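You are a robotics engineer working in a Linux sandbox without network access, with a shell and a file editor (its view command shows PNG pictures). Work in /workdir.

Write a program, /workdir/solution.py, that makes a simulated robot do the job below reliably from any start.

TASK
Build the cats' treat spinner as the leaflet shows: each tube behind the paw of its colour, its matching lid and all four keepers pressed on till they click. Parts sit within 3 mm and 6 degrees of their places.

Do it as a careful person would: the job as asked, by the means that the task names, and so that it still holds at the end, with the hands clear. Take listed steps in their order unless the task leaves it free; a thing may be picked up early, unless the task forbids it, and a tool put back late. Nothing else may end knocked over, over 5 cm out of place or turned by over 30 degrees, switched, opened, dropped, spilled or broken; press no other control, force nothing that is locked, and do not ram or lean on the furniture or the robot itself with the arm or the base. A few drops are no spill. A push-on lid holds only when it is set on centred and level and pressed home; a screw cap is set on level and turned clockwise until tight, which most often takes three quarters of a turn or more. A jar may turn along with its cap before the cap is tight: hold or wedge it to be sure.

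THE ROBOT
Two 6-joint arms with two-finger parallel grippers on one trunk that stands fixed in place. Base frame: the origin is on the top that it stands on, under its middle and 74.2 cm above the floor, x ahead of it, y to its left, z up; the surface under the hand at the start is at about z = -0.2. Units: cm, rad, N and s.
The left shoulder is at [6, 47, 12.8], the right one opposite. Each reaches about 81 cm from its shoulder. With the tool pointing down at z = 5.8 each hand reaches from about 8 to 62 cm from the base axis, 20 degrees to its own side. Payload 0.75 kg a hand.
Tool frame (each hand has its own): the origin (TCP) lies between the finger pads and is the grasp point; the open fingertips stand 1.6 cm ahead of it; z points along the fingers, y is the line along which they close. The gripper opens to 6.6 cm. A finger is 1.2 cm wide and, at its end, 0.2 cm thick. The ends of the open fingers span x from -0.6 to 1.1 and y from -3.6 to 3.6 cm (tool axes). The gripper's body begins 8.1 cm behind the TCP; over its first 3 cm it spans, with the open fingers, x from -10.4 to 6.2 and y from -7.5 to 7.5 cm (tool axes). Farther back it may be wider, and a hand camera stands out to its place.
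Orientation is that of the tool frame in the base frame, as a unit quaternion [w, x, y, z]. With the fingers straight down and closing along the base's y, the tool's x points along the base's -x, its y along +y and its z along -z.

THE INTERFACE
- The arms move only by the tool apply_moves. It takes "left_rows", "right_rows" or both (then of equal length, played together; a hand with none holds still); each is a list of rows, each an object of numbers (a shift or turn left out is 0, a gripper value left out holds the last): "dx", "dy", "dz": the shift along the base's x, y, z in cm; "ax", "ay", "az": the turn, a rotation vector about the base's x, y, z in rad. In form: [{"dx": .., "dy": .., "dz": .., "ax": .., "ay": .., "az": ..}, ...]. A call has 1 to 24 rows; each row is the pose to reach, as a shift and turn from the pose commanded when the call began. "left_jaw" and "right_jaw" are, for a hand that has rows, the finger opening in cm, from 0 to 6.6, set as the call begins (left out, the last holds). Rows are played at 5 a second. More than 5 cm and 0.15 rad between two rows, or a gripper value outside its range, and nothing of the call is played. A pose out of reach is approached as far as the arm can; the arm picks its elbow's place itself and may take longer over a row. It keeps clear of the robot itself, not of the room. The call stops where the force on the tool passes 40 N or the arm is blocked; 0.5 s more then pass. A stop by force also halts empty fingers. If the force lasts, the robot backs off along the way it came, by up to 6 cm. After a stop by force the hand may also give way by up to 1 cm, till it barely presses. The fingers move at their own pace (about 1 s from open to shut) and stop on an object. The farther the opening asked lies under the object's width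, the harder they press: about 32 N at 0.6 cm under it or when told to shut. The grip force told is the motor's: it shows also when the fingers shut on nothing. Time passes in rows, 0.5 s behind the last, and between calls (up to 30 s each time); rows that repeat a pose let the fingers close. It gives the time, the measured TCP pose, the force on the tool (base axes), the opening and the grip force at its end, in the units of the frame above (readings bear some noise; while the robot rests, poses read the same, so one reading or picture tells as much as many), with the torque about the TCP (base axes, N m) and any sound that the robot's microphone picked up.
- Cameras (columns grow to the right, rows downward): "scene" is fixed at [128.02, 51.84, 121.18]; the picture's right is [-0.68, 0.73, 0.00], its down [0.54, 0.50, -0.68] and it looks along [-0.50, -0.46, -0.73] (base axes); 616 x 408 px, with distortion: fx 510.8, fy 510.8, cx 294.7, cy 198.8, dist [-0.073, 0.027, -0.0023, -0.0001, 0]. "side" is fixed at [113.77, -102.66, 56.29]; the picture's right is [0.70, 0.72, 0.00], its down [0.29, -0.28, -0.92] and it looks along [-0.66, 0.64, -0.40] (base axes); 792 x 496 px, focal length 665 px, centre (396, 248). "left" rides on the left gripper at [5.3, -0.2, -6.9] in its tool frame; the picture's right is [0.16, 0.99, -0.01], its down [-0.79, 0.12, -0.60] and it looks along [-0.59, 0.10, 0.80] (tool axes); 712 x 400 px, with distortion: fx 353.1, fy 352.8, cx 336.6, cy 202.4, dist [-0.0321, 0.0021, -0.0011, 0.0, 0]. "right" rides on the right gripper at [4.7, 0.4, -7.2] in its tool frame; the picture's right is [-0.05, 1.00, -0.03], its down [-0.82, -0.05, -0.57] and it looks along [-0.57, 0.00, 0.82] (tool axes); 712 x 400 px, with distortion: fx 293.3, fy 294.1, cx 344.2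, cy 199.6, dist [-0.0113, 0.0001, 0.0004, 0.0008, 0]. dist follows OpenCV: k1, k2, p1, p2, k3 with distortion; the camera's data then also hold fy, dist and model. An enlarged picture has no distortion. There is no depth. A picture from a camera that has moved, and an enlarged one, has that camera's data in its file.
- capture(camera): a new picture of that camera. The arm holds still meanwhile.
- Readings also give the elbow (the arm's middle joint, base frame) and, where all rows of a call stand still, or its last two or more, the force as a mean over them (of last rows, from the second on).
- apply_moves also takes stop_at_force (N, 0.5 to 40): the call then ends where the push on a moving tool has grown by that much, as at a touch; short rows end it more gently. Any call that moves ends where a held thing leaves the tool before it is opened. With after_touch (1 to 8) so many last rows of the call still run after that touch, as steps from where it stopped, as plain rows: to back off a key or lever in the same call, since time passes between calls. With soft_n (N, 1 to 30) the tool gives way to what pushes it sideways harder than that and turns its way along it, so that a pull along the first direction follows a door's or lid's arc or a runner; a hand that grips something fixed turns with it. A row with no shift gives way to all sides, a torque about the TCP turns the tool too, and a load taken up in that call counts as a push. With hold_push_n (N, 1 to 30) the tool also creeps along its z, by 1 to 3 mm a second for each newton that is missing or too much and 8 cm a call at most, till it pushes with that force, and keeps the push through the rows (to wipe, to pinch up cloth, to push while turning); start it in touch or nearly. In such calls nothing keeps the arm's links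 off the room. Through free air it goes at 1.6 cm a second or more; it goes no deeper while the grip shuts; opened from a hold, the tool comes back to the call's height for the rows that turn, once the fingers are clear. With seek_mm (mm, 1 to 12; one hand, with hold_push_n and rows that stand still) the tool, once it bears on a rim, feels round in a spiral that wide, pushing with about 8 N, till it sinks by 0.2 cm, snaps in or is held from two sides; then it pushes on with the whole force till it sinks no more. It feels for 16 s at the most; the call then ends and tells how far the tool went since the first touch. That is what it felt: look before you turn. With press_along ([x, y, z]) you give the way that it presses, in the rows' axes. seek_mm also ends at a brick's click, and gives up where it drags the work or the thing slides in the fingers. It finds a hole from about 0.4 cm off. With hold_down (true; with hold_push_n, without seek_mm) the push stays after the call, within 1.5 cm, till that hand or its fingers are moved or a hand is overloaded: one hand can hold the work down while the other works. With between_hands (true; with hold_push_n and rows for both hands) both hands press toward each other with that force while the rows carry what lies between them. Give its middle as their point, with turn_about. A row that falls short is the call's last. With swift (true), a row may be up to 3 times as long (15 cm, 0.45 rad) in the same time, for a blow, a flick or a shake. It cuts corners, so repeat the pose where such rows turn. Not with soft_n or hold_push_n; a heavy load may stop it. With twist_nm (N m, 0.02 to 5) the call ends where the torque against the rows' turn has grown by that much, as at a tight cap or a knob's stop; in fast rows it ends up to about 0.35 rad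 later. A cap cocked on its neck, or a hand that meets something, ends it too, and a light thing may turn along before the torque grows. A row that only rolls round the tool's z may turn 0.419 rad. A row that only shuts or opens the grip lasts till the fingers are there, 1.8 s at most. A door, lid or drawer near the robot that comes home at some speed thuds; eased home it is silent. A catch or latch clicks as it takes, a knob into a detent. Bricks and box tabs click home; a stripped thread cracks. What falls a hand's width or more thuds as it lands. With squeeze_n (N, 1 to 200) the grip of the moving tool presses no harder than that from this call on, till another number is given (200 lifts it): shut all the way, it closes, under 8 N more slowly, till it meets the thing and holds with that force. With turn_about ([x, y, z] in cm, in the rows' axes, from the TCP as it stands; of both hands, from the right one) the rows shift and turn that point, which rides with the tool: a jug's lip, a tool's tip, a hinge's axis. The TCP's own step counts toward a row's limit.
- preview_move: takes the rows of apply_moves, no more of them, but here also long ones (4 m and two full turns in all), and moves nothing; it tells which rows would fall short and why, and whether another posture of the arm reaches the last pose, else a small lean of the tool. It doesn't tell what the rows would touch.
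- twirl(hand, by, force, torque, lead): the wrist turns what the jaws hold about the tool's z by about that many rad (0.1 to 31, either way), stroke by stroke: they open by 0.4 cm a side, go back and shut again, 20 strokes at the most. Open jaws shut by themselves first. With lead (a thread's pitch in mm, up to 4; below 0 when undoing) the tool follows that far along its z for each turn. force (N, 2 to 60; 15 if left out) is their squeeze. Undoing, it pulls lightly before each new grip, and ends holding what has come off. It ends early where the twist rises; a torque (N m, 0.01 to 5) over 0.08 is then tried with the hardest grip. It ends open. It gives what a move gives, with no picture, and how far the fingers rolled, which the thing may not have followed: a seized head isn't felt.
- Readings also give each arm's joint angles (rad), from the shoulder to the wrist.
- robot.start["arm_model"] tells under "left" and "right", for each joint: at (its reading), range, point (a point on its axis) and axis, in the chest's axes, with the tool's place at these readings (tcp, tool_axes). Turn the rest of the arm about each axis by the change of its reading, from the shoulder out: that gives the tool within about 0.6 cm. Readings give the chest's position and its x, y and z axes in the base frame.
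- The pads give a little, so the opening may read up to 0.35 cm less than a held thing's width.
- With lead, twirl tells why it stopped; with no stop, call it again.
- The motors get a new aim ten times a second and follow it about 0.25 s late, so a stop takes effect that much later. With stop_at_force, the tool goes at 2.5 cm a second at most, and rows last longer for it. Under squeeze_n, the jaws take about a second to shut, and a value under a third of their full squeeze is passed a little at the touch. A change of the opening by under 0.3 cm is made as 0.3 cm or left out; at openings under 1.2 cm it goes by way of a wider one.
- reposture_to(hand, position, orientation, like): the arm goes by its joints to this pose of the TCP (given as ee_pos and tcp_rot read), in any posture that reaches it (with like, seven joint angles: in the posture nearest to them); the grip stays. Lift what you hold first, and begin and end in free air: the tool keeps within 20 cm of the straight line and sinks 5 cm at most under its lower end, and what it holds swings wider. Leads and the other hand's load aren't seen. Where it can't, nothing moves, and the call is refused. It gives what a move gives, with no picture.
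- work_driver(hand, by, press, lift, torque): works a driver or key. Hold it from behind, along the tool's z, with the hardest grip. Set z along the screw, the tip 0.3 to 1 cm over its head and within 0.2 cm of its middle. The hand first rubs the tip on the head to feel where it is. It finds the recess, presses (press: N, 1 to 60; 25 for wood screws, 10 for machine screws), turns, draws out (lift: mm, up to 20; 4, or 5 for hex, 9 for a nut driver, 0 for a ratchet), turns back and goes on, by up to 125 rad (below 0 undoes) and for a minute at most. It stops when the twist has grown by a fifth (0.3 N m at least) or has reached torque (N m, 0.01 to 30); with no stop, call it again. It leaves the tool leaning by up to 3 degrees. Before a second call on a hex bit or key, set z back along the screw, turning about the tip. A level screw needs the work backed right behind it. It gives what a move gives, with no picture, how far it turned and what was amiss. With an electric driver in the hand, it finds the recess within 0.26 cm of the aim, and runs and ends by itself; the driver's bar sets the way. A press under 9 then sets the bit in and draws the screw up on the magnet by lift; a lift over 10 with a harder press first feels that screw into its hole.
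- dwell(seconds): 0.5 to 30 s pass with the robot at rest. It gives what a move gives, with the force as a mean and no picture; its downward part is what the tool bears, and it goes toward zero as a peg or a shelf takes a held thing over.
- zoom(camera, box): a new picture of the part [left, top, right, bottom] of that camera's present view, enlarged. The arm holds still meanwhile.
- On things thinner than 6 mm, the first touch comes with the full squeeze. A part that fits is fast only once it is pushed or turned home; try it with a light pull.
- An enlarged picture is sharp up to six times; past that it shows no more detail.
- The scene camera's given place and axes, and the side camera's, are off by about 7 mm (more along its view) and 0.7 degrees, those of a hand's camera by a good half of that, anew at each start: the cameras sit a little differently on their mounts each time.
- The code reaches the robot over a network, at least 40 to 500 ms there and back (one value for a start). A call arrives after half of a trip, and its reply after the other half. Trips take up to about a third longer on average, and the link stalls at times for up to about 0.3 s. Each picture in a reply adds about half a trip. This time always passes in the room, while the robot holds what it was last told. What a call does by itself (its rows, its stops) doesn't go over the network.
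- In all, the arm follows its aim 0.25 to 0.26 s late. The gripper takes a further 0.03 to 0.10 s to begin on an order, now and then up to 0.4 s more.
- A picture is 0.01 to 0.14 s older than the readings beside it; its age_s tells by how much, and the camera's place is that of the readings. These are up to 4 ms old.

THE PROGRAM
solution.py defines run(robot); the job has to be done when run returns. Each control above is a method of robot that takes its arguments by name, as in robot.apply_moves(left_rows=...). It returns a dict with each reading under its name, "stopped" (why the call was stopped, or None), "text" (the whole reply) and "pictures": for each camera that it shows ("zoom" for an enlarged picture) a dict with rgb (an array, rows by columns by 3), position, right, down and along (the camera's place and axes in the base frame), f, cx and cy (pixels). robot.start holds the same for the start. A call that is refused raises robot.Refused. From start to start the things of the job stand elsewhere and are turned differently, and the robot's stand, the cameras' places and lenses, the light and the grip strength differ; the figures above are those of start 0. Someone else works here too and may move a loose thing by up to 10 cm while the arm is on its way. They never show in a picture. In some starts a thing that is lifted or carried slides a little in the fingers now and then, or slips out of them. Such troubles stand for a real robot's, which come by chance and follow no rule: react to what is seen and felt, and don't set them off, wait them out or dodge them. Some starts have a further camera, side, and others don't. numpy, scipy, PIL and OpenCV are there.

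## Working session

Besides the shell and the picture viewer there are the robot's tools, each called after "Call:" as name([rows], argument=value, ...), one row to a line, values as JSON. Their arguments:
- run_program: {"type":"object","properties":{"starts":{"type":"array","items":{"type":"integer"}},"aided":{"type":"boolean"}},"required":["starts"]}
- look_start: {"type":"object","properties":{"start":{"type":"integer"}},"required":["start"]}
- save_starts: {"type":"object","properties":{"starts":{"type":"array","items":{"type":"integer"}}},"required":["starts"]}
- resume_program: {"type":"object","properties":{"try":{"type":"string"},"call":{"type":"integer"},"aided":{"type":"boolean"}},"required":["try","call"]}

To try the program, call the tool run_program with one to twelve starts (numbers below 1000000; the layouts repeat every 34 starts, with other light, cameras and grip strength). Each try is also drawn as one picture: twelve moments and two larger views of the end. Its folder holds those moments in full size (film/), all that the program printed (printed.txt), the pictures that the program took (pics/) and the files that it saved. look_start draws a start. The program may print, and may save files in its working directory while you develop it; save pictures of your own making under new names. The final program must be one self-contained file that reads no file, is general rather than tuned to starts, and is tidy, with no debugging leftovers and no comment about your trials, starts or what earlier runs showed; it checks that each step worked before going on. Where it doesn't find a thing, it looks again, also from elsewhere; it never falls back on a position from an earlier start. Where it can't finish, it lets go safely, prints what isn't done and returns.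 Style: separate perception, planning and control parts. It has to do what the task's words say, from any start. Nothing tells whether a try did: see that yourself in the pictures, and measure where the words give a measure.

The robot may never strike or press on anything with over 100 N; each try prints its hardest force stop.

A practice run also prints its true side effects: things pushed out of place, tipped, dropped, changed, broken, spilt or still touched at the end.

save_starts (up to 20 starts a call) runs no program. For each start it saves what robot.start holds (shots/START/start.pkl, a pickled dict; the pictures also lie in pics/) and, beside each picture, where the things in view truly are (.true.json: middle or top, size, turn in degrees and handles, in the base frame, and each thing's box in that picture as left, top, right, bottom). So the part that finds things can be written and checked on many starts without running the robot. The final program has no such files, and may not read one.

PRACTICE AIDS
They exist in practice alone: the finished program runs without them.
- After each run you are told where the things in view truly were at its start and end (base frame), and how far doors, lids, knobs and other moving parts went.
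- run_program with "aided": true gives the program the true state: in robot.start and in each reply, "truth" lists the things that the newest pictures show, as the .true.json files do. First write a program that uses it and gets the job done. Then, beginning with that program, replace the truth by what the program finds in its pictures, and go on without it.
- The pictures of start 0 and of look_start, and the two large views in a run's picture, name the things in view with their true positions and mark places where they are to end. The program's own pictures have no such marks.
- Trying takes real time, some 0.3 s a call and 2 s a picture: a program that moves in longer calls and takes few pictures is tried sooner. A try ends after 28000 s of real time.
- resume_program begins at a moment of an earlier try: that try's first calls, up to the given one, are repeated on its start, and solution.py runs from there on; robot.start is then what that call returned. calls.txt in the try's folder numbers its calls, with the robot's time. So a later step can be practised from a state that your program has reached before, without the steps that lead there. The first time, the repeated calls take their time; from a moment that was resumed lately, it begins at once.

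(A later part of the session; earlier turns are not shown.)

```bash
cd /workdir/src; cat 30_vision* 35_robot*
```

```text
# ======================================================================================
# Perception: pictures, edges, searching and fitting
# ======================================================================================

def hue_saturation_value(rgb):
    """Bright light makes warm colours paler and yellower; the hue is corrected for that."""
    hsv = cv2.cvtColor(np.asarray(rgb, np.float32).reshape(1, -1, 3) / 255, cv2.COLOR_RGB2HSV)
    hue, saturation, value = np.moveaxis(hsv.reshape(np.shape(rgb)), -1, 0)
    return hue + 20 * (saturation - 1), saturation, value


def burnt_out(rgb):
    return ramp(rgb.min(axis=-1), 222, 242)


def tone_match(rgb, tone):
    """How well colours fit a tone, from 0 to 1."""
    hue, saturation, value = hue_saturation_value(rgb)
    glare = ramp(value, 0.88, 0.99)
    if tone == "any":
        return np.ones_like(hue)
    if tone == "dim":
        return ramp(value, 0.85, 0.6)
    if tone == "dark":
        return ramp(saturation * value, 0.22, 0.12) * ramp(value, 0.85, 0.65)
    if tone == "pale":
        return ramp(saturation, 0.45, 0.25) * ramp(value, 0.15, 0.3)
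    low, high, least = HUES[tone]
    high, least = high + 12 * glare, least - 0.15 * glare
    outside = np.abs(wrap(hue - (low + high) / 2, 360)) - (high - low) / 2
    return np.maximum(ramp(outside, 6, 0) * ramp(saturation, least - 0.15, least), burnt_out(rgb))


class View:
    """A picture without distortion, its camera's frame and the robot's bodies that block it."""

    def __init__(self, picture, frame, blinds):
        self.frame, self.blinds = frame, blinds
        self.focal = np.array([picture["f"], picture.get("fy", picture["f"])])
        self.middle = np.array([picture["cx"], picture["cy"]]) - 0.5
        self.rgb = cv2.GaussianBlur(picture["rgb"].astype(np.float32), (0, 0), 0.9)
        self.extent = np.array(self.rgb.shape[1::-1])
        light = np.log(self.rgb + 50)
        self.slopes = [cv2.Scharr(light, -1, 1 - k, k, scale=1 / 32) for k in (0, 1)]
        self.grain = float(np.median(length(self.slopes[0][::3, ::3])))
        self.maps = {}
        DEV.tag(self)

    @property
    def world(self):
        return self.frame.world

    def project(self, points):
        seen = carry(inverse(self.world), points)
        depth = seen[..., 2]
        return self.middle + self.focal * seen[..., :2] / np.maximum(depth, 0.5)[..., None], depth

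    def shows(self, points, border=3):
        pixels, depth = self.project(points)
        inside = np.all((pixels > border) & (pixels < self.extent - 1 - border), axis=-1)
        return inside & (depth > 2)

    def colours(self, points):
        return sample(self.rgb, self.project(points)[0][None])[0]

    def strength(self, across, along):
        """From the colour slopes across and along a line, how much of an edge it is (0 to 1)."""
        edge = np.maximum(length(across) - 1.5 * length(along), 0) ** 2
        return edge / (edge + (0.01 + 2 * self.grain) ** 2)

    def edge_map(self, direction, reach):
        """Where there is an edge with this normal, in twelfths of pi, within reach pixels."""
        if direction not in self.maps:
            c, s = np.float32([np.cos(direction * np.pi / 12), np.sin(direction * np.pi / 12)])
            dx, dy = self.slopes
            self.maps[direction] = self.strength(c * dx + s * dy, c * dy - s * dx)
        if (direction, reach) not in self.maps:
            disc = cv2.getStructuringElement(cv2.MORPH_ELLIPSE, (reach | 1, reach | 1))
            spread = cv2.GaussianBlur(cv2.dilate(self.maps[direction], disc), (0, 0), 0.4 * reach)
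            self.maps[direction, reach] = spread - 0.5 * cv2.blur(spread, (8 * reach + 9,) * 2)
        return self.maps[direction, reach]

    def tone_map(self, tone):
        if tone not in self.maps:
            self.maps[tone] = (0.1 + 0.9 * tone_match(self.rgb, tone)).astype(np.float32)
        return self.maps[tone]


def sample(image, pixels):
    return cv2.remap(image, pixels.astype(np.float32), None, cv2.INTER_LINEAR,
                     borderMode=cv2.BORDER_REPLICATE)


class Trace:
    """The pieces of a body's edges that a view should show, and what it shows near them."""

    def __init__(self, view, body, screens, clip=True):
        self.view, self.body = view, body
        camera, world, pieces = view.world, body.world, body.shape.pieces
        points = carry(world, body.size * pieces[:, :3])
        along, first, second = (pieces[:, k:k + 3] @ world[:3, :3].T for k in (3, 6, 9))
        radius, size = body.size * pieces[:, 12], body.size * pieces[:, 13]
        to_eye = camera[:3, 3] - points
        square = to_eye - along * dots(to_eye, along)[:, None]
        facing = np.array([dots(first, unit(square)), dots(second, unit(square))])
        crease = facing.min(axis=0) > 0
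        side = np.cross(along, unit(square))
        side *= np.where(dots(side, first + second) < 0, -1, 1)[:, None]
        near = np.minimum(radius / length(square), 0.9)[:, None]
        graze = side * np.sqrt(1 - near ** 2) + unit(square) * near
        points = points + radius[:, None] * np.where(crease[:, None], unit(first + second), graze)
        keep = np.where(crease, (radius < 0.12) & (facing.min(axis=0) > 0.12),
                        facing.max(axis=0) > 0.05) & (length(square) > 0.25 * length(to_eye))
        if clip:
            keep &= view.shows(points)
        for screen in [*screens, *view.blinds]:
            if keep.any():
                keep[keep] = ~screen.hides(points[keep], camera[:3, 3])
        self.index = np.flatnonzero(keep)
        self.points, self.crease, self.side = points[keep], crease[keep], side[keep]
        self.tones = pieces[keep, 15].astype(int)
        self.pixels, depth = view.project(self.points)
        run = view.project(self.points + 0.01 * along[keep])[0] - self.pixels
        out = view.project(self.points + 0.01 * self.side)[0] - self.pixels
        self.along = unit(run)
        self.normal = self.along[:, ::-1] * (1, -1)
        self.normal *= np.where(dots(self.normal, out) < 0, -1, 1)[:, None]
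        self.span = 100 * length(run) * size[keep]
        self.zoom = view.focal[0] / depth
        self.weight = pieces[keep, 14] * np.where(self.crease, 0.6, 1) * ramp(self.span, 0, 2)
        self.sheen = 0.15 * radius[keep] * self.zoom
        self.noise = np.hypot(0.5, self.zoom * (0.015 + 0.5 * self.crease * radius[keep]))
        slope = np.c_[self.normal * view.focal, -dots(self.normal, self.pixels - view.middle)]
        self.slope = slope @ camera[:3, :3].T / depth[:, None]

    def __len__(self):
        return len(self.points)

    def jacobian(self, frame):
        """How the pieces move across their edges, in pixels, as the frame is nudged."""
        sign = (frame in self.body.lineage()) - (frame in self.view.frame.lineage())
        sized = frame is (self.body.gauge or self.body)
        if not sign and not sized:
            return np.zeros((len(self), 7))
        axes = frame.world[:3, :3]
        return np.c_[sign * self.slope @ axes,
                     sign * np.cross(self.points - frame.place, self.slope) @ axes,
                     sized * dots(self.points - self.body.place, self.slope)]

    def scan(self, reach):
        """Finds the edges across each piece: their strengths and offsets, pixel by pixel."""
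        view, steps = self.view, np.arange(-reach - 3, reach + 4)
        lines = self.pixels[:, None] + steps[:, None] * self.normal[:, None]
        stride = (np.clip(self.span, 3, 16)[:, None] * self.along)[:, None]
        taps = [lines + share * stride for share in (-0.4, -0.2, 0, 0.2, 0.4)]
        dx, dy = (np.mean([sample(slope, tap) for tap in taps], axis=0) for slope in view.slopes)
        nx, ny = self.normal.T[:, :, None, None]
        height = length(nx * dx + ny * dy)
        before, here, after = height[:, 2:-4], height[:, 3:-3], height[:, 4:-2]
        peak = (here > before) & (here >= after)
        vertex = 0.5 * (before - after) / np.minimum(before + after - 2 * here, -1e-9)
        self.offsets = steps[3:-3] + np.where(peak, vertex, 0)
        strongest = cv2.dilate(height, np.ones((1, 7)))[:, 3:-3]
        strength = view.strength(nx * dx + ny * dy, nx * dy - ny * dx)[:, 3:-3]
        self.peaks = peak * strength * ramp(here / (strongest + 1e-9), 0.15, 0.6)
        colours = sample(view.rgb, lines - (self.sheen[:, None] * self.normal)[:, None])
        for tone in np.unique(self.tones):
            rows = self.tones == tone
            match = tone_match(colours[rows], TONES[tone])
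            self.peaks[rows] *= 0.1 + 0.9 * match[:, :-6]
        self.reach = reach
        return self

    def support(self):
        """For each piece, how well an edge of the picture lies on it (0 to 1)."""
        return np.max(self.peaks * np.exp(-(self.offsets / (3 * self.noise[:, None])) ** 2), axis=1)

    def telling(self):
        """The pieces' weights, but for those where the picture is burnt out on both sides."""
        flanks = sample(self.view.rgb, self.pixels + np.multiply.outer((-3, 3), self.normal))
        return self.weight * (1 - 0.9 * burnt_out(flanks).min(axis=0))


def trace_all(views, bodies, screens):
    traces = (Trace(view, body, screens) for view in views for body in bodies)
    return [trace for trace in traces if len(trace)]


def support(views, body, screens):
    """The share of a body's visible edges that the views bear out, and their summed weight."""
    traces = [trace.scan(6) for trace in trace_all(views, [body], screens)]
    seen = sum(trace.telling().sum() for trace in traces)
    return sum(trace.telling() @ trace.support() for trace in traces) / max(seen, 1e-6), seen


def align(views, bodies, screens, frame, tries=1500):
    """Searches at random, within what is believed of a frame, for where its edges match."""
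    traces = [trace for trace in trace_all(views, bodies, screens) if trace.jacobian(frame).any()]
    if not traces:
        return
    root, start = np.linalg.cholesky(frame.cov), frame.offset()
    jacobian = np.vstack([trace.jacobian(frame) for trace in traces])
    spread = length(jacobian @ root)
    reach = int(np.clip(3.5 * spread.max(), 6, 150))
    peaks = np.vstack([trace.scan(reach).peaks for trace in traces])
    weight = np.concatenate([trace.weight for trace in traces])
    groups = np.repeat(np.arange(len(traces)), [len(trace) for trace in traces])
    chosen = slice(None, None, 1 + len(peaks) // 500)
    peaks, weight, groups, jacobian, spread = (
        values[chosen] for values in (peaks, weight, groups, jacobian, spread))
    weight *= min(1, 60 / weight.sum())
    random = np.random.default_rng(0)
    swarm = np.r_[[np.linalg.solve(root, start)], 1.2 * random.standard_normal((2 * tries, 7))]
    rows = np.arange(len(peaks)) * peaks.shape[1]
    for heat in (0.35, 0.25, 0.17, 0.11, 0.07, 0.04):
        merit = np.zeros(peaks.shape, np.float32)
        for group in np.unique(groups):
            blur = max(1.2, 0.8 * heat * np.median(spread[groups == group]))
            near = gaussian_filter1d(peaks[groups == group], blur, mode="constant") * 2.5 * blur
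            merit[groups == group] = np.log(0.2 + np.minimum(near, 1))
        moves = ((swarm @ root.T - start) @ jacobian.T + reach + 0.5).astype(int)
        scores = merit.ravel()[rows + np.clip(moves, 0, 2 * reach)] @ weight
        best = swarm[np.argsort(0.5 * dots(swarm, swarm) - scores)[:tries // 40]]
        brood = np.repeat(best, 40, axis=0)
        scatter = heat * random.uniform(0.2, 1.5, (len(brood), 1))
        swarm = np.r_[best, brood + scatter * random.standard_normal(brood.shape)]
    frame.nudge(root @ best[0] - start)


def refine(views, bodies, screens, frames, widths=(4.0, 2.0, 1.2)):
    """Adjusts the frames together, by robust least squares, so that the edges meet."""
    prior = np.zeros((7 * len(frames),) * 2)
    for k, frame in enumerate(frames):
        prior[7 * k:7 * k + 7, 7 * k:7 * k + 7] = np.linalg.inv(frame.cov)
    stiffness = prior
    for width in widths:
        traces = [trace.scan(int(4 * width + 2)) for trace in trace_all(views, bodies, screens)]
        if not traces:
            break
        jacobian = np.vstack([np.hstack([t.jacobian(frame) for frame in frames]) for t in traces])
        peaks, offsets, noise, weight = (
            np.concatenate([getattr(trace, name) for trace in traces])
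            for name in ("peaks", "offsets", "noise", "weight"))
        start = np.concatenate([frame.offset() for frame in frames])
        step, rows = np.zeros(len(start)), np.arange(len(peaks))
        for narrowing in (1.3, 1.0, 0.8, 0.7):
            miss = (offsets - (jacobian @ step)[:, None]) / (width * narrowing * noise[:, None])
            pull = peaks / (1 + 0.5 * miss ** 2) ** 2
            best = pull.argmax(axis=1)
            weighted = jacobian.T * (0.3 * weight * pull[rows, best] / noise ** 2)
            stiffness = prior + weighted @ jacobian
            step = np.linalg.solve(stiffness, weighted @ offsets[rows, best] - prior @ start)
        for frame, part in zip(frames, step.reshape(-1, 7)):
            frame.nudge(part)
    cov = np.linalg.inv(stiffness)
    for k, frame in enumerate(frames):
        frame.fitted_cov = cov[7 * k:7 * k + 7, 7 * k:7 * k + 7]


def sweep(views, body, poses, reach, step, count):
    """Slides a body in each of the poses over a level square; gives the best (score, pose)."""
    cells = 2 * int(reach / step) + 1
    level = body.parent.world[:3, :3]
    across = step * level[:, :2]
    corner = -(cells // 2) * across.sum(axis=1)
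    flags = cv2.INTER_NEAREST | cv2.WARP_INVERSE_MAP
    scores = np.zeros((len(poses), cells, cells), np.float32)
    for score, local in zip(scores, poses):
        body.local, total = local, 1e-6
        for view in views:
            trace, camera = Trace(view, body, [body], clip=False), view.world
            lens = np.c_[np.r_[np.diag(view.focal), [[0, 0]]], np.r_[view.middle, 1]]
            lens = lens @ camera[:3, :3].T
            slack = max(2, round(1.2 * step * view.focal[0] / view.project(body.place)[1]))
            directions = np.round(heading(trace.normal.T) * 12 / np.pi).astype(int) % 12
            for k in range(0, len(trace), 1 + len(trace) // 70):
                on_edge = trace.points[k] + corner - camera[:3, 3]
                within = on_edge - trace.side[k] * (1.5 + 0.6 * slack) / trace.zoom[k]
                edge, tone = (
                    cv2.warpPerspective(image, lens @ np.c_[across, point], (cells, cells),
                                        flags=flags)
                    for image, point in ((view.edge_map(directions[k], slack), on_edge),
                                         (view.tone_map(TONES[trace.tones[k]]), within)))
                score += trace.weight[k] * edge * tone
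                total += trace.weight[k]
        score /= total
    best = scores.max(axis=0)
    rows, columns = np.nonzero(best >= cv2.dilate(best, np.ones((5, 5))))
    found = []
    for k in np.argsort(-best[rows, columns])[:count]:
        row, column = rows[k], columns[k]
        shift = step * np.array([column - cells // 2, row - cells // 2, 0])
        found.append((best[row, column], shifted(poses[scores[:, row, column].argmax()], shift)))
    return found
# ======================================================================================
# Perception: the robot's cameras and hands
# ======================================================================================

def camera_pose(picture):
    axes = np.c_[picture["right"], picture["down"], picture["along"]]
    return pose(picture["position"], Rotation.from_matrix(axes).as_matrix())


class Camera(Frame):
    def __init__(self, robot, name, parent=None):
        self.robot, self.name, self.data = robot, name, robot.start["pictures"][name]
        self.extent = np.array(self.data["rgb"].shape[1::-1], float)
        super().__init__(camera_pose(self.data), parent)

    def pixels(self, points):
        seen = carry(inverse(self.world), points)
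        rays = seen[:, :2] / np.maximum(seen[:, 2:], 1)
        rays *= 1 + self.data.get("dist", [0])[0] * np.minimum(dots(rays, rays), 0.6)[:, None]
        return self.data["f"] * rays + (self.data["cx"], self.data["cy"])

    def covers(self, points):
        return np.all(np.abs(self.pixels(points) - self.extent / 2) < self.extent / 2 - 15, axis=1)

    def view(self, points=None, blinds=()):
        """Takes a picture, enlarged as far as it still holds the points."""
        extent = self.extent
        box = np.r_[0, 0, extent]
        if points is not None:
            pixels = np.clip(self.pixels(points), 0, extent)
            low, high = pixels.min(axis=0), pixels.max(axis=0)
            half = extent / 2 * max(*(high - low) / extent, 1 / 6)
            middle = np.clip((low + high) / 2, half, extent - half)
            box = np.r_[middle - half, middle + half]
        reply = self.robot.zoom(camera=self.name, box=box.round(1).tolist())
        return View(reply["pictures"]["zoom"], self, blinds)


class PoseErrors:
    """Learns, as a Gaussian process over postures, how far a tool lies from its reading."""

    JOINT_OFFSETS = np.repeat((0.007, 0.04), 3)
    STAND_OFFSETS = np.repeat((1.0, 0.008), 3)
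    MOUNT_OFFSETS = np.repeat((0.2, 0.004), 3)
    SCALE_ERROR = 0.012
    DRIFT = np.diag([0.08] * 3 + [0.003] * 3) ** 2
    JITTER = np.diag([0.04] * 3 + [0.002] * 3) ** 2

    def __init__(self, side):
        self.side, self.seen, self.errors = side, np.zeros((0, 6)), np.zeros(0)
        self.bases, self.kernel = np.zeros((0, 19)), np.zeros((0, 0))
        self.inverse_kernel = self.kernel
        self.offsets, self.stand, self.mount, self.scale = np.zeros(6), pose(), pose(), 0.0

    def relate(self, joints):
        """The posture's basis, and its error's covariance with itself and with those seen."""
        tool = tool_pose(self.side, joints)
        place, axes = tool[:3, 3], tool[:3, :3]
        stand = np.eye(6)
        stand[:3, 3:] = np.cross(np.eye(3), place - WORK_CENTRE).T
        basis = np.c_[joint_rates(self.side, joints, place) * self.JOINT_OFFSETS,
                      stand * self.STAND_OFFSETS, np.kron(np.eye(2), axes) * self.MOUNT_OFFSETS,
                      np.r_[place - WORK_CENTRE, 0, 0, 0] * self.SCALE_ERROR]
        nearness = np.exp(-(length(self.seen - joints) / 0.4) ** 2)
        return (basis, basis @ basis.T + self.DRIFT + self.JITTER,
                basis @ self.bases.T + np.kron(nearness, self.DRIFT).reshape(6, -1))

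    def expect(self, joints):
        _, own, shared = self.relate(joints)
        gain = shared @ self.inverse_kernel
        return gain @ self.errors, own - gain @ shared.T

    def learn(self, joints, error, cov):
        basis, own, shared = self.relate(joints)
        self.seen, self.errors = np.r_[self.seen, [joints]], np.r_[self.errors, error]
        self.bases = np.r_[self.bases, basis]
        self.kernel = np.block([[self.kernel, shared.T], [shared, own + cov]])
        self.inverse_kernel = np.linalg.inv(self.kernel)
        amounts = self.inverse_kernel @ self.errors @ self.bases
        joint, stand, mount = amounts[:18].reshape(3, 6)
        self.offsets, self.scale = joint * self.JOINT_OFFSETS, amounts[18] * self.SCALE_ERROR
        self.stand = pose(WORK_CENTRE) @ from_twist(stand * self.STAND_OFFSETS) @ pose(-WORK_CENTRE)
        self.mount = from_twist(mount * self.MOUNT_OFFSETS)

    def tools(self, postures):
        """The true tool poses at many joint readings, by the steady part of the errors."""
        tools = self.stand @ tool_pose(self.side, postures + self.offsets) @ self.mount
        tools[..., :3, 3] += self.scale * (tools[..., :3, 3] - WORK_CENTRE)
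        return tools

    def postures(self, tools):
        """The joint readings for many true tool poses, by the steady part of the errors."""
        tools = inverse(self.stand) @ tools @ inverse(self.mount)
        tools[..., :3, 3] -= self.scale * (tools[..., :3, 3] - WORK_CENTRE)
        return solve_joints(self.side, tools) - self.offsets


class Hand:
    """What is known of one arm: its readings, its true pose and what it holds."""

    def __init__(self, robot, side):
        self.side, self.errors, self.tool, self.held = side, PoseErrors(side), Frame(), None
        self.grip = Frame(pose(PAD), self.tool)
        self.fingers = [Body("finger", finger_shape(sign), parent=self.tool, margin=0.1)
                        for sign in (1, -1)]
        self.links = {k: Body("link", shape) for k, shape in LINK_SHAPES.items()}
        self.read(robot.start)
        self.camera = Camera(robot, side, self.tool)
        self.camera.believe(inverse(self.reading) @ self.camera.local, 0.4, 0.006)
        self.palm = Body("palm", palm_shape(self.camera.local), parent=self.tool)

    @property
    def bodies(self):
        return [*self.fingers, self.palm, *self.links.values()]

    def read(self, reply):
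        place, rotation, self.width = (
            reply[f"{self.side}_{name}"] for name in ("ee_pos", "tcp_rot", "grip_width"))
        self.reading = pose(place, Rotation.from_quat(np.roll(rotation, -1)).as_matrix())
        self.joints = solve_joints(self.side, self.reading)
        for finger, sign in zip(self.fingers, (1, -1)):
            finger.local = pose(sign * self.width / 2 * Y)
        frames = link_poses(self.side, self.joints)
        for k, link in self.links.items():
            link.local = frames[k]
        self.predict()

    def predict(self):
        error, cov = self.errors.expect(self.joints)
        self.tool.believe(moved(self.reading, error), 0, 0)
        axes = np.kron(np.eye(2), self.tool.local[:3, :3])
        self.tool.cov[:6, :6] = axes.T @ cov @ axes

    def learn(self):
        """Takes the tool's pose, as just fitted to the pictures, into the model of errors."""
        axes = np.kron(np.eye(2), self.tool.local[:3, :3])
        self.errors.learn(self.joints, difference(self.reading, self.tool.local),
                          2 * axes @ self.tool.fitted_cov[:6, :6] @ axes.T)

    def frozen(self):
        """A copy that stays as the hand is now, so that its pose can be fitted later."""
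        twin = copy.copy(self)
        twin.tool, twin.camera, *twin.fingers = map(copy.copy, [self.tool, self.camera, *self.fingers])
        for frame in [twin.camera, *twin.fingers]:
            frame.parent = twin.tool
        return twin

    def sagged(self, depths):
        """The grip's poses if the held part has slid down by these depths."""
        return [shifted(self.grip.local, -depth * self.tool.world[2, :3]) for depth in depths]

    def joints_for(self, tool):
        """The joint readings at which the tool truly has this pose."""
        joints = self.errors.postures(tool)
        for _ in range(2):
            joints = nearest_joints(self.side, moved(tool, -self.errors.expect(joints)[0]))
        return joints

    def finger_view(self):
        """A picture by the hand's camera, with the fingers as they are now."""
        return self.camera.view(), [copy.copy(finger) for finger in self.fingers]

    def fit_camera(self, fingers):
        """Finds how the camera sits on its bracket, given the fingers in each of some views."""
        camera, trials, views = self.camera, [], list(fingers)
        for view in views:
            camera.local = camera.mean
            align([view], fingers[view], [], camera, 6000)
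            refine([view], fingers[view], [], [camera], (6.0, 3.0, 1.5))
            shares = [support([each], finger, [])[0] for each in views for finger in fingers[each]]
            trials.append((np.mean(shares), camera.local))
        share, camera.local = max(trials, key=lambda trial: trial[0])
        DEV.note('camera', self.side, np.array([t[0] for t in trials]), camera.offset()[:3])
        if share > 0.6:
            for view in views:
                refine([view], fingers[view], [], [camera], (3.0, 1.5))
                camera.mean, camera.cov = camera.local, camera.fitted_cov
            self.palm.shape = palm_shape(camera.local)
        return share > 0.6
```

```bash
cd /workdir/src; cat 40_*
```

```text
# ======================================================================================
# Perception: the scene
# ======================================================================================

PLAIN = {"board": 0.6, "tray": 0.4}  # the merit of a thing that is plainly seen


class Trouble(Exception):
    """A step did not work out."""


def disc(centre, reach, heights=(0,)):
    return np.array([np.r_[centre[:2], z] + reach * turn(Z * k * np.pi / 6)[0]
                     for k in range(12) for z in heights])


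def spun(local, centre, span=360, step=10):
    """A pose, turned about the vertical in steps of degrees and put over a point."""
    return [pose((*centre[:2], 0), turn(Z * angle * DEG)) @ local
            for angle in np.arange(-span / 2, span / 2, step)]


def levelled(place, height):
    """A pose at a height, with the heading of another and right over or under it."""
    return pose((*place[:2, 3], height), turn(heading(place[:, 0]) * Z))


class Scene:
    """Where everything is, as far as the pictures have shown it."""

    def __init__(self, robot):
        self.hands = {side: Hand(robot, side) for side in SHOULDERS}
        self.cameras = [Camera(robot, name) for name in ("scene", "side")
                        if name in robot.start["pictures"]]
        self.table = Frame()
        self.table.believe(pose(-0.4 * Z), 0.5 * Z, 0)
        for camera in self.cameras:
            camera.believe(camera.local, 0.8, 0.011)
        self.things, self.lost, self.board, self.trays = [], [], None, {}
        self.hues, self.stuck = {}, set()

    def of_kind(self, *kinds):
        return [thing for thing in self.things if thing.kind in kinds]

    @property
    def holder(self):
        return next((hand for hand in self.hands.values() if hand.held), None)

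    @property
    def limbs(self):
        return [body for hand in self.hands.values() for body in hand.bodies]

    @property
    def landmarks(self):
        """The things that stand still and whose shapes are known exactly."""
        return [thing for thing in self.of_kind("board", "tray", *RESTS)
                if self.table in thing.lineage()]

    @property
    def loose_parts(self):
        return [part for part in self.of_kind(*RESTS) if part.parent is self.table]

    def lose(self, part):
        """Takes a part off the list, and keeps in mind where it was last."""
        if self.holder and self.holder.held is part:
            self.holder.held = None
        part.attach(self.table, part.world)
        self.things.remove(part)
        self.lost.append(part)

    def distrust(self, things):
        """Has those of some things that are loose parts sought anew."""
        for part in self.loose_parts:
            if part in things:
                self.lose(part)

    def far_views(self, points):
        return [camera.view(points, self.limbs) for camera in self.cameras]

    def floor(self, places):
        """How high over the table a part would lie at these places."""
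        heights = np.zeros(np.shape(places)[:-1])
        for thing in self.of_kind("board", "tray"):
            over = np.all(np.abs(thing.own(places)[..., :2]) < thing.shape.high[:2], axis=-1)
            heights[over] = thing.size * (BOARD_TOP if thing is self.board else TRAY_FLOOR)
        return heights

    def sits_tight(self, part):
        """Whether a part has stuck in its holder, or is a keeper that sits crosswise in one."""
        tray = self.trays["right"]
        place = inverse(tray.world) @ part.world
        in_holder = length(place[:2, 3] / tray.size - HOLDERS["keeper"]).min() < 1.2
        return part in self.stuck or (part.kind == "keeper" and in_holder and abs(place[0, 0]) > 0.9)

    def shows_pins(self, tube):
        pins = carry(tube.world, tube.size * PITCH / 2 * np.array([X, -X]))
        return all(upright.distance(pins).min() > 0.7 for upright in self.of_kind("upright"))

    def best_fit(self, views, body, frame, starts):
        """Fits a frame from many starts and keeps the best; the first has a slight lead."""
        trials = []
        for start in starts:
            frame.local = frame.mean = start
            align(views, [body], self.things, frame, 320)
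            refine(views, [body], self.things, [frame], (2.5,))
            trials.append((support(views, body, self.things)[0] + 0.03 * (not trials), frame.local))
        frame.local = frame.mean = max(trials, key=lambda trial: trial[0])[1]

    def tray_hangs_from(self, part):
        """Whether the tray of holders has come up with a lifted part, tipping over an edge."""
        tray = self.trays["right"]
        flat, spot = tray.local, tray.size * tray.own(part.place) * (1, 1, 0)
        starts, aside = [flat], -np.copysign(Y, spot[1])
        for out, rise in itertools.product((-X, aside, aside - X), (2.0, 3.3)):
            edge = tray.size * TRAY_SIDE / 2 * out
            tipping = np.cross(Z, out) * rise / ((edge - spot) @ out)
            starts.append(flat @ pose(edge, turn(tipping)) @ pose(-edge))
        tray.believe(flat, (0.4, 0.4, 0.1), (0.01, 0.01, 0.02))
        self.best_fit(self.far_views(disc(tray.place, 21, (0, 4))), tray, tray, starts)
        rise = (carry(tray.local, spot) - carry(flat, spot))[2]
        DEV.note('  HANG', rise, difference(flat, tray.local) * [1, 1, 1, 57, 57, 57])
        tray.local = levelled(tray.local, flat[2, 3])
        return rise > 1

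    def respin(self, views, tube):
        """Only its small pins show how a tube is turned, so every turn is tried."""
        belief, tube.cov = tube.cov, np.diag(np.r_[0, 0, 0, 0, 0, 0.03, 0] + 1e-12)
        self.best_fit(views, tube, tube,
                      [tube.local @ rest(0, Z, angle) for angle in (0, 30, -30, 60, -60, 90)])
        tube.cov = belief

    def agreement(self, views):
        """How well some views bear out all the landmarks that they should show."""
        shares, weights = np.transpose([support(views, body, self.things) for body in self.landmarks])
        return (shares @ weights + 4) / (weights.sum() + 10)

    def look(self, hand, points, loose):
        """Fits the loose things, the hand and what it holds to new pictures of a place."""
        far, close = self.far_views(points), [hand.camera.view(blinds=self.limbs)]
        DEV.record(self, hand, far, close, loose)
        marks, held = self.landmarks, [hand.held] if hand.held else []
        frames = [*loose, hand.grip, hand.tool, *self.cameras]
        needed = [body for body in loose + held if body.kind != "tray"]

        def fit():
            for frame in loose:
                align(far, [b for b in marks if frame in b.lineage()], self.things, frame, 600)
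            align(close, marks, self.things, hand.tool)
            align(far + close, held, self.things, hand.grip, 1000)
            refine(far + close, marks + held, self.things, frames, (5.0, 2.5))
            for body in needed:
                if body.kind == "tube" and self.shows_pins(body):
                    self.respin(far + close, body)
            refine(far + close, marks + held, self.things, frames, (1.2,))
            return np.array([support(far + close, body, self.things)[0] for body in needed]
                            + [1.4 * self.agreement(close)])

        shares = fit()
        if np.any(shares < 0.72):
            narrow = [(frame, frame.local, frame.fitted_cov) for frame in frames + held]
            for body in held:
                self.best_fit(far + close, body, hand.grip, hand.sagged(np.arange(0, 4, 0.6)))
            for frame in [*loose, hand.grip, hand.tool]:
                frame.local, frame.cov = frame.mean, 12 * frame.cov
            wide = fit()
            if wide.sum() > shares.sum() + 0.1:
                DEV.note('  WIDE', shares, wide)
                shares = wide
            else:
                for frame, *kept in narrow:
                    frame.local, frame.fitted_cov = kept
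        DEV.looked(self, hand, far + close, loose, shares[-1] / 1.4)
        for body, share in zip(needed, shares):
            strayed = body in self.loose_parts and length(body.offset()[:3]) > 1
            if share < (0.6 if strayed else 0.33) and self.board not in body.lineage()[1:]:
                self.distrust([body])
                raise Trouble(f"the {body.kind} is not seen where it should be")
        if shares[-1] > 0.62:
            hand.learn()


class Surveyor:
    """Finds the things of a scene as they are laid out."""

    def __init__(self, scene):
        self.scene, self.views, self.glances = scene, [], []

    def merit(self, views, body):
        """How well the views and glances bear a body out; what is little seen counts for less."""
        share, seen = support(self.with_glances(views), body, self.scene.things + [body])
        return share * seen / (seen + 8)

    def fit(self, views, body, *spreads):
        views, screens = self.with_glances(views), self.scene.things + [body]
        body.believe(body.local, *spreads)
        align(views, [body], screens, body, 600)
        refine(views, [body], screens, [body])
        return body

    def with_glances(self, views):
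        return views + [view for view in self.close_views if view not in views]

    def candidates(self, views, model, poses, reach, step, count, tipping=0.0, sizing=0.0):
        """Copies of a model, fitted where the views show something like it."""
        found = []
        for _, local in sweep(views, model, poses, reach, step, count):
            twist = min(0.2, 1.0 / length(model.shape.high[:2]))
            found.append(self.fit(views, model.twin(local), (step, step, tipping),
                                  (tipping, tipping, twist), sizing))
        return found

    @property
    def close_views(self):
        return [view for _, view in self.glances]

    def is_free(self, body):
        """Whether a body has its place to itself; it may stand in a holder or a socket."""
        scene, skin = self.scene, body.skin()
        others = [thing for thing in scene.things if thing is not body]
        hollow = ("tray", "board") if lean(body.world) < 10 * DEG else ("tray",)
        depths = [-body.distance(thing.skin()).min() for thing in others]
        depths += [max(-thing.distance(skin).min(), 1.5 - length(thing.centre - body.centre))
                   for thing in others if thing.kind not in hollow]
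        return max(depths) < 0.27 and skin[:, 2].min() > scene.table.place[2] - 0.4

    def adopt(self, views, candidates, least):
        """Adds the best of the candidates to the scene, if it is good enough."""
        merits = {body: self.merit(views, body) for body in candidates
                  if body not in self.scene.things and self.is_free(body)}
        best = max(merits, key=merits.get, default=None)
        DEV.note('adopt', candidates and candidates[0].kind, np.sort(list(merits.values()))[::-1][:3], best and best.place)
        if best is None or merits[best] < least:
            return None
        self.scene.things.append(best)
        if best.shape.tone in WARM:
            self.sort_colours(views, best)
        return best

    def sort_colours(self, views, part):
        """Of two loose parts of a kind that have warm colours, the yellower is the yellow one."""
        colours = [sample(trace.view.rgb, (trace.pixels - 3 * trace.normal)[None])[0]
                   for trace in trace_all(views, [part], self.scene.things)]
        if colours:
            self.scene.hues[part] = np.median(hue_saturation_value(np.vstack(colours))[0])
        pair = [other for other in self.scene.loose_parts
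                if other.kind == part.kind and other in self.scene.hues]
        shapes = sorted((other.shape for other in pair), key=lambda shape: WARM.index(shape.tone))
        for other, shape in zip(sorted(pair, key=self.scene.hues.get), shapes):
            DEV.note('hue', other.kind, other.shape.tone, shape.tone, self.scene.hues[other])
            other.shape = shape

    def adjust(self):
        """Makes the cameras, the table's height and the things agree with each other."""
        scene, bodies = self.scene, self.scene.landmarks
        for body in bodies:
            if body.kind in RESTS:
                tipping = 0.06 if body.kind == "keeper" else 0.004
                body.believe(body.local, (3, 3, 0.06), (tipping, tipping, 0.1))
            else:
                body.believe(body.local, (3, 3, 0.02), 0.1 * Z, 0.03)
        refine(self.views + self.close_views, bodies, scene.things,
               [scene.table, *scene.cameras, *bodies, *(hand.tool for hand, _ in self.glances)])

    def aim_camera(self, view, board, sightings):
        """Turns a camera so that the board falls on the likeliest of its sightings of it."""
        camera, trials = view.frame, []
        given, cov = camera.mean, camera.cov
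        for sighting in [board, *sightings]:
            swing = np.cross(*unit(np.array([sighting.centre, board.centre]) - given[:3, 3]))
            camera.believe(moved(given, np.r_[0, 0, 0, swing]), 0.5, 0.004)
            camera.cov[2, 2] = 9
            align([view], [board], [board], camera)
            refine([view], [board], [board], [camera])
            trials.append((self.merit([view], board) - 30 * length(swing) ** 2, camera.local))
        merit, camera.local = max(trials, key=lambda trial: trial[0])
        camera.mean, camera.cov = given, cov
        return merit

    def find_board(self, middle):
        """Seeks the board in each fixed camera, then brings the cameras into line on it."""
        scene, sightings, merits = self.scene, [], {}
        for view in scene.far_views(disc(middle, 38)):
            sightings.append([])
            for size in (0.96, 1.04):
                model = Body("board", board_shape(), parent=scene.table, size=size)
                poses = spun(rest(0), middle, step=5)
                sightings[-1] += self.candidates([view], model, poses, 30, 0.6, 3, sizing=0.03)
            merits |= {trial: self.merit([view], trial) for trial in sightings[-1]}
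        board = max(merits, key=merits.get)
        if merits[board] < 0.35:
            return False
        self.views = scene.far_views(disc(board.place, 22))
        agreement = lambda body: sum(map(self.aim_camera, self.views, [body] * 2, sightings))
        scene.board = max([board, board.twin(board.local @ rest(0, Z, 180))], key=agreement)
        agreement(scene.board)
        scene.things.append(scene.board)
        self.adjust()
        return True

    def find_tray(self, side):
        scene, found = self.scene, []
        middle = scene.board.place + 4 * X + 32 * np.sign(SHOULDERS[side]) * Y
        views = scene.far_views(disc(middle, 32))
        holders = side == "right"
        for size in [scene.board.size] if holders else np.linspace(0.91, 1.08, 7):
            model = Body("tray", tray_shape(holders), parent=scene.table, size=size)
            poses = spun(rest(0), middle, 360 if holders else 90, 3)
            found += self.candidates(views, model, poses, 20, 0.6, 6 if holders else 2, sizing=0.01)
        scene.trays[side] = self.adopt(views, found, 0.1)
        if not scene.trays[side]:
            raise Trouble(f"the {side} tray is not to be seen")
        return scene.trays[side]

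    def find_bystander(self, kind, shape, middle, reach, least):
        """Seeks round a place for a big thing that the arms have to keep clear of."""
        views = self.scene.far_views(disc(middle, reach + 14, (0, shape.high[2])))
        model, poses = Body(kind, shape, parent=self.scene.table), spun(rest(0), middle, 80, 4)
        self.adopt(views, self.candidates(views, model, poses, reach, 1.0, 6, sizing=0.03), least)

    def lacking(self, sides=tuple(KIT)):
        """A model for each part of the kit that the scene does not hold."""
        scene = self.scene
        return [model for side in sides for kind, shape, number in KIT[side]
                for model in [Body(kind, shape, parent=scene.table, gauge=scene.board)]
                * (number - sum(part.shape.tone == shape.tone for part in scene.of_kind(kind)))]

    def find_standing(self, side, views, least):
        """Seeks the lacking parts as they are laid out: standing on their tray."""
        tray, lacking, found = self.scene.trays[side], self.lacking([side]), {}
        for model in lacking:
            if model not in found:
                poses = model.resting(RESTS[model.kind][0], (*tray.place[:2], tray.size * TRAY_FLOOR), 15)
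                found[model] = self.candidates(
                    views, model, poses, 16, 0.25, 4 if side == "left" else 18,
                    tipping=0.06 if model.kind == "keeper" else 0.01)
            self.adopt(views, found[model], least)

    def tray_views(self, side):
        place = self.scene.trays[side].place
        return self.scene.far_views(np.r_[disc(place, 17), disc(place, 14, (14.5,))])

    def find_rest(self):
        """Finds what the fixed cameras show round the board."""
        for side in KIT:
            self.find_tray(side)
            views = self.tray_views(side)
            self.views += views
            self.adjust()
            self.find_standing(side, views, 0.3)
            self.adjust()
        board, tray = self.scene.board, self.scene.trays["right"]
        self.find_bystander("leaflet", leaflet_shape(), board.place - 20 * X, 28, 0.1)
        self.find_bystander("basket", basket_shape(), tray.place - (20, 32, 0), 14, 0.22)

    def glance(self, hand):
        """Adds what a hand's camera shows from where it is."""
        twin = hand.frozen()
        view = twin.camera.view(blinds=twin.fingers)
        for tries in (5000, 1500):
            align([view], self.scene.landmarks, self.scene.things, twin.tool, tries)
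        refine([view], self.scene.landmarks, self.scene.things, [twin.tool])
        self.glances.append((twin, view))

    def complete(self):
        """Checks and sharpens the survey with the glances, and fixes the cameras' poses."""
        scene = self.scene
        DEV.record(self)
        self.adjust()
        for part in scene.of_kind(*RESTS):
            share, seen = support(self.close_views, part, scene.things)
            if self.merit(self.views, part) < 0.4 or (share < 0.4 and seen > 10):
                DEV.note('WEED', part.kind, part.place, share, seen)
                scene.things.remove(part)
        for side in KIT:
            if self.lacking([side]):
                self.find_standing(side, self.tray_views(side), 0.38)
        self.adjust()
        DEV.drawn(scene, self.views + self.close_views, 'survey')
        for camera in scene.cameras:
            camera.believe(camera.local, 0.05, 0.0004)
        for hand, view in self.glances:
            DEV.note('glance', hand.side, scene.agreement([view]), hand.tool.offset()[:6] * [1, 1, 1, 57, 57, 57])
            if scene.agreement([view]) > 0.45:
                hand.learn()
        paws = self.read_paws()
        self.views, self.glances = [], []
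        return paws

    def read_paws(self):
        """The paws' colours along the board, told apart by how much redder than green they are."""
        board, redness = self.scene.board, np.zeros(3)
        spots = np.array(list(itertools.product(*[np.linspace(-1.2, 1.2, 9)] * 2, [BOARD_TOP])))
        stickers = carry(board.world, board.size * np.array(
            [spots + ((k - 1) * PITCH, PAW_ROW, 0) for k in range(3)]))
        for view in self.views + self.close_views:
            points, eye = stickers.reshape(-1, 3), view.world[:3, 3]
            hidden = np.any([body.hides(points, eye) for body in self.scene.things], axis=0)
            if view in self.close_views:
                hidden |= np.any([body.hides(points, eye) for body in view.blinds], axis=0)
            shown = (view.shows(points) & ~hidden).reshape(3, -1)
            tint = (view.colours(points) @ (1, -1, 0)).reshape(3, -1)
            redness += np.sum(shown * (tint - np.median(tint[shown] if shown.any() else 0)), axis=1)
        DEV.note('paws', redness)
        return [("teal", "yellow", "orange")[rank] for rank in redness.argsort().argsort()]


class Searcher(Surveyor):
    """Finds things again that have been moved, dropped or shifted in the fingers."""

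    def views_of(self, thing):
        """Pictures that show the thing: earlier ones if there are, else new ones."""
        scene = self.scene
        views = {view.frame: view for view in self.views if view.shows(thing.skin()).mean() > 0.9}
        if len(views) == len(scene.cameras):
            return list(views.values())
        self.views += scene.far_views(np.r_[disc(thing.place, 19), disc(thing.place, 12, (16,))])
        return self.views[-len(scene.cameras):]

    def follow_base(self, base):
        """Brings the board or a tray up to date, however far it has been pushed."""
        scene, views = self.scene, self.views_of(base)
        if self.merit(views, self.fit(views, base, (0.3, 0.3, 0), 0.03 * Z)) > PLAIN[base.kind]:
            return
        views, k = scene.far_views(disc(base.place, 30)), scene.things.index(base)
        scene.things.remove(base)
        poses = spun(rest(base.local[2, 3]), base.place, step=4)
        found = self.candidates(views, base.twin(base.local), poses, 14, 0.6, 6)
        best = max([base, *found], key=lambda body: self.merit(views, body) + 0.04 * (body is base))
        DEV.note('follow', base.kind, difference(base.local, best.local), self.merit(views, best))
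        base.local = best.local
        scene.things.insert(k, base)

    def check(self):
        """Looks at everything again, and gives up the parts that are no longer where they were."""
        scene, self.views, self.glances = self.scene, [], []
        for base in scene.of_kind("board", "tray"):
            self.follow_base(base)
        for part in [thing for thing in scene.landmarks if thing.kind in RESTS]:
            views, before, loose = self.views_of(part), part.local, part.parent is scene.table
            self.fit(views, part, *(((0.3, 0.3, 0.05), (0.03, 0.03, 0.1)) if loose else (0.15, 0.03)))
            shares, seen = np.transpose([support([view], part, scene.things) for view in views])
            if loose:
                gone = ((shares @ seen + 6) / (seen.sum() + 6) < 0.5
                        or np.any((shares * seen + 6) / (seen + 6) < 0.28))
            else:
                DEV.note('  seated', part.kind, shares, seen, part.offset()[:6] * [1, 1, 1, 57, 57, 57])
                part.local, gone = before, shares.max() < 0.33 and seen.sum() > 30
            if gone:
                DEV.note('GONE', part.kind, part.place, self.merit(views, part))
                scene.lose(part)

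    def find_held(self, hand):
        """Seeks the pose of a part that has slid or swung between the fingers."""
        scene, part, start = self.scene, hand.held, hand.grip.local
        views = [*scene.far_views(disc(part.centre, 9, part.centre[2] + np.array([-8, 8]))),
                 hand.camera.view(blinds=scene.limbs)]
        swings = [rest(0, Y, angle) for angle in sorted(range(-80, 81, 16), key=abs)]
        hand.grip.believe(start, (0.6, 0.1, 0.6), 0.12)
        scene.best_fit(views, part, hand.grip,
                       [grip @ swing for grip in hand.sagged((0, 1.5, 3)) for swing in swings])
        DEV.note('held', self.merit(views, part), to_twist(inverse(start) @ hand.grip.local))
        if self.merit(views, part) < 0.4:
            hand.grip.local = start

    def polish(self, views, body):
        """Fits copies from scattered starts, since the body may lean on something."""
        random, top = np.random.default_rng(0), self.merit(views, body)
        for _ in range(16):
            centre = pose(body.size * (body.shape.low + body.shape.high) / 2)
            step = from_twist(random.normal(0, np.repeat((0.4, 0.2), 3)))
            trial = self.fit(views, body.twin(body.local @ centre @ step @ inverse(centre)), 0.5, 0.15)
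            if self.merit(views, trial) > top and self.is_free(trial):
                body, top = trial, self.merit(views, trial)
        return body

    def find_astray(self, model, middle, guesses):
        """Seeks a part round a place, however it lies; gives a merit, the part and its views."""
        scene = self.scene
        views = scene.far_views(disc(middle, 17, (0, 14)))
        found = [self.fit(views, model.twin(inverse(scene.table.world) @ guess), 0.3, 0.08)
                 for guess in guesses]
        floors = np.unique(scene.floor([disc(middle, reach) for reach in (0, 7, 14)]))
        for floor, way in itertools.product(floors, RESTS[model.kind]):
            poses = model.resting(way, (*middle[:2], floor), 20 if model.kind in PRESSED else 10)
            for group in filter(None, (views, self.close_views[-1:])):
                found += self.candidates(group, model, poses, 15, 0.35, 3, tipping=0.1)
        found = sorted(filter(self.is_free, found), key=lambda body: -self.merit(views, body))
        found = [self.polish(views, body) for body in found[:3]]
        best = max(found, key=lambda body: self.merit(views, body), default=None)
        DEV.note('astray', np.array([self.merit(views, body) for body in found]))
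        if best is None or self.merit(views, best) < 0.33:
            return 0.0, None, views
        centre = pose(best.size * (best.shape.low + best.shape.high) / 2)
        around = best.centre + 2.5 * (best.skin() - best.centre)
        views = scene.far_views(around) + [hand.camera.view(around, hand.fingers) for hand, _ in self.glances[-1:]]
        found = [self.fit(views, best.twin(best.local @ centre @ rest(0, X, angle) @ inverse(centre)), 0.15, 0.06)
                 for angle in (0, 180)]
        best = max(found, key=lambda body: self.merit(views, body) + 0.02 * body.world[2, 2])
        DEV.note('FOUND', best.kind, best.place, lean(best.world) / DEG, np.array([self.merit(views, b) for b in found]), DEV.true(scene, best)); DEV.drawn(scene, views, 'astray', [best])
        return self.merit(views, best), best, views
```

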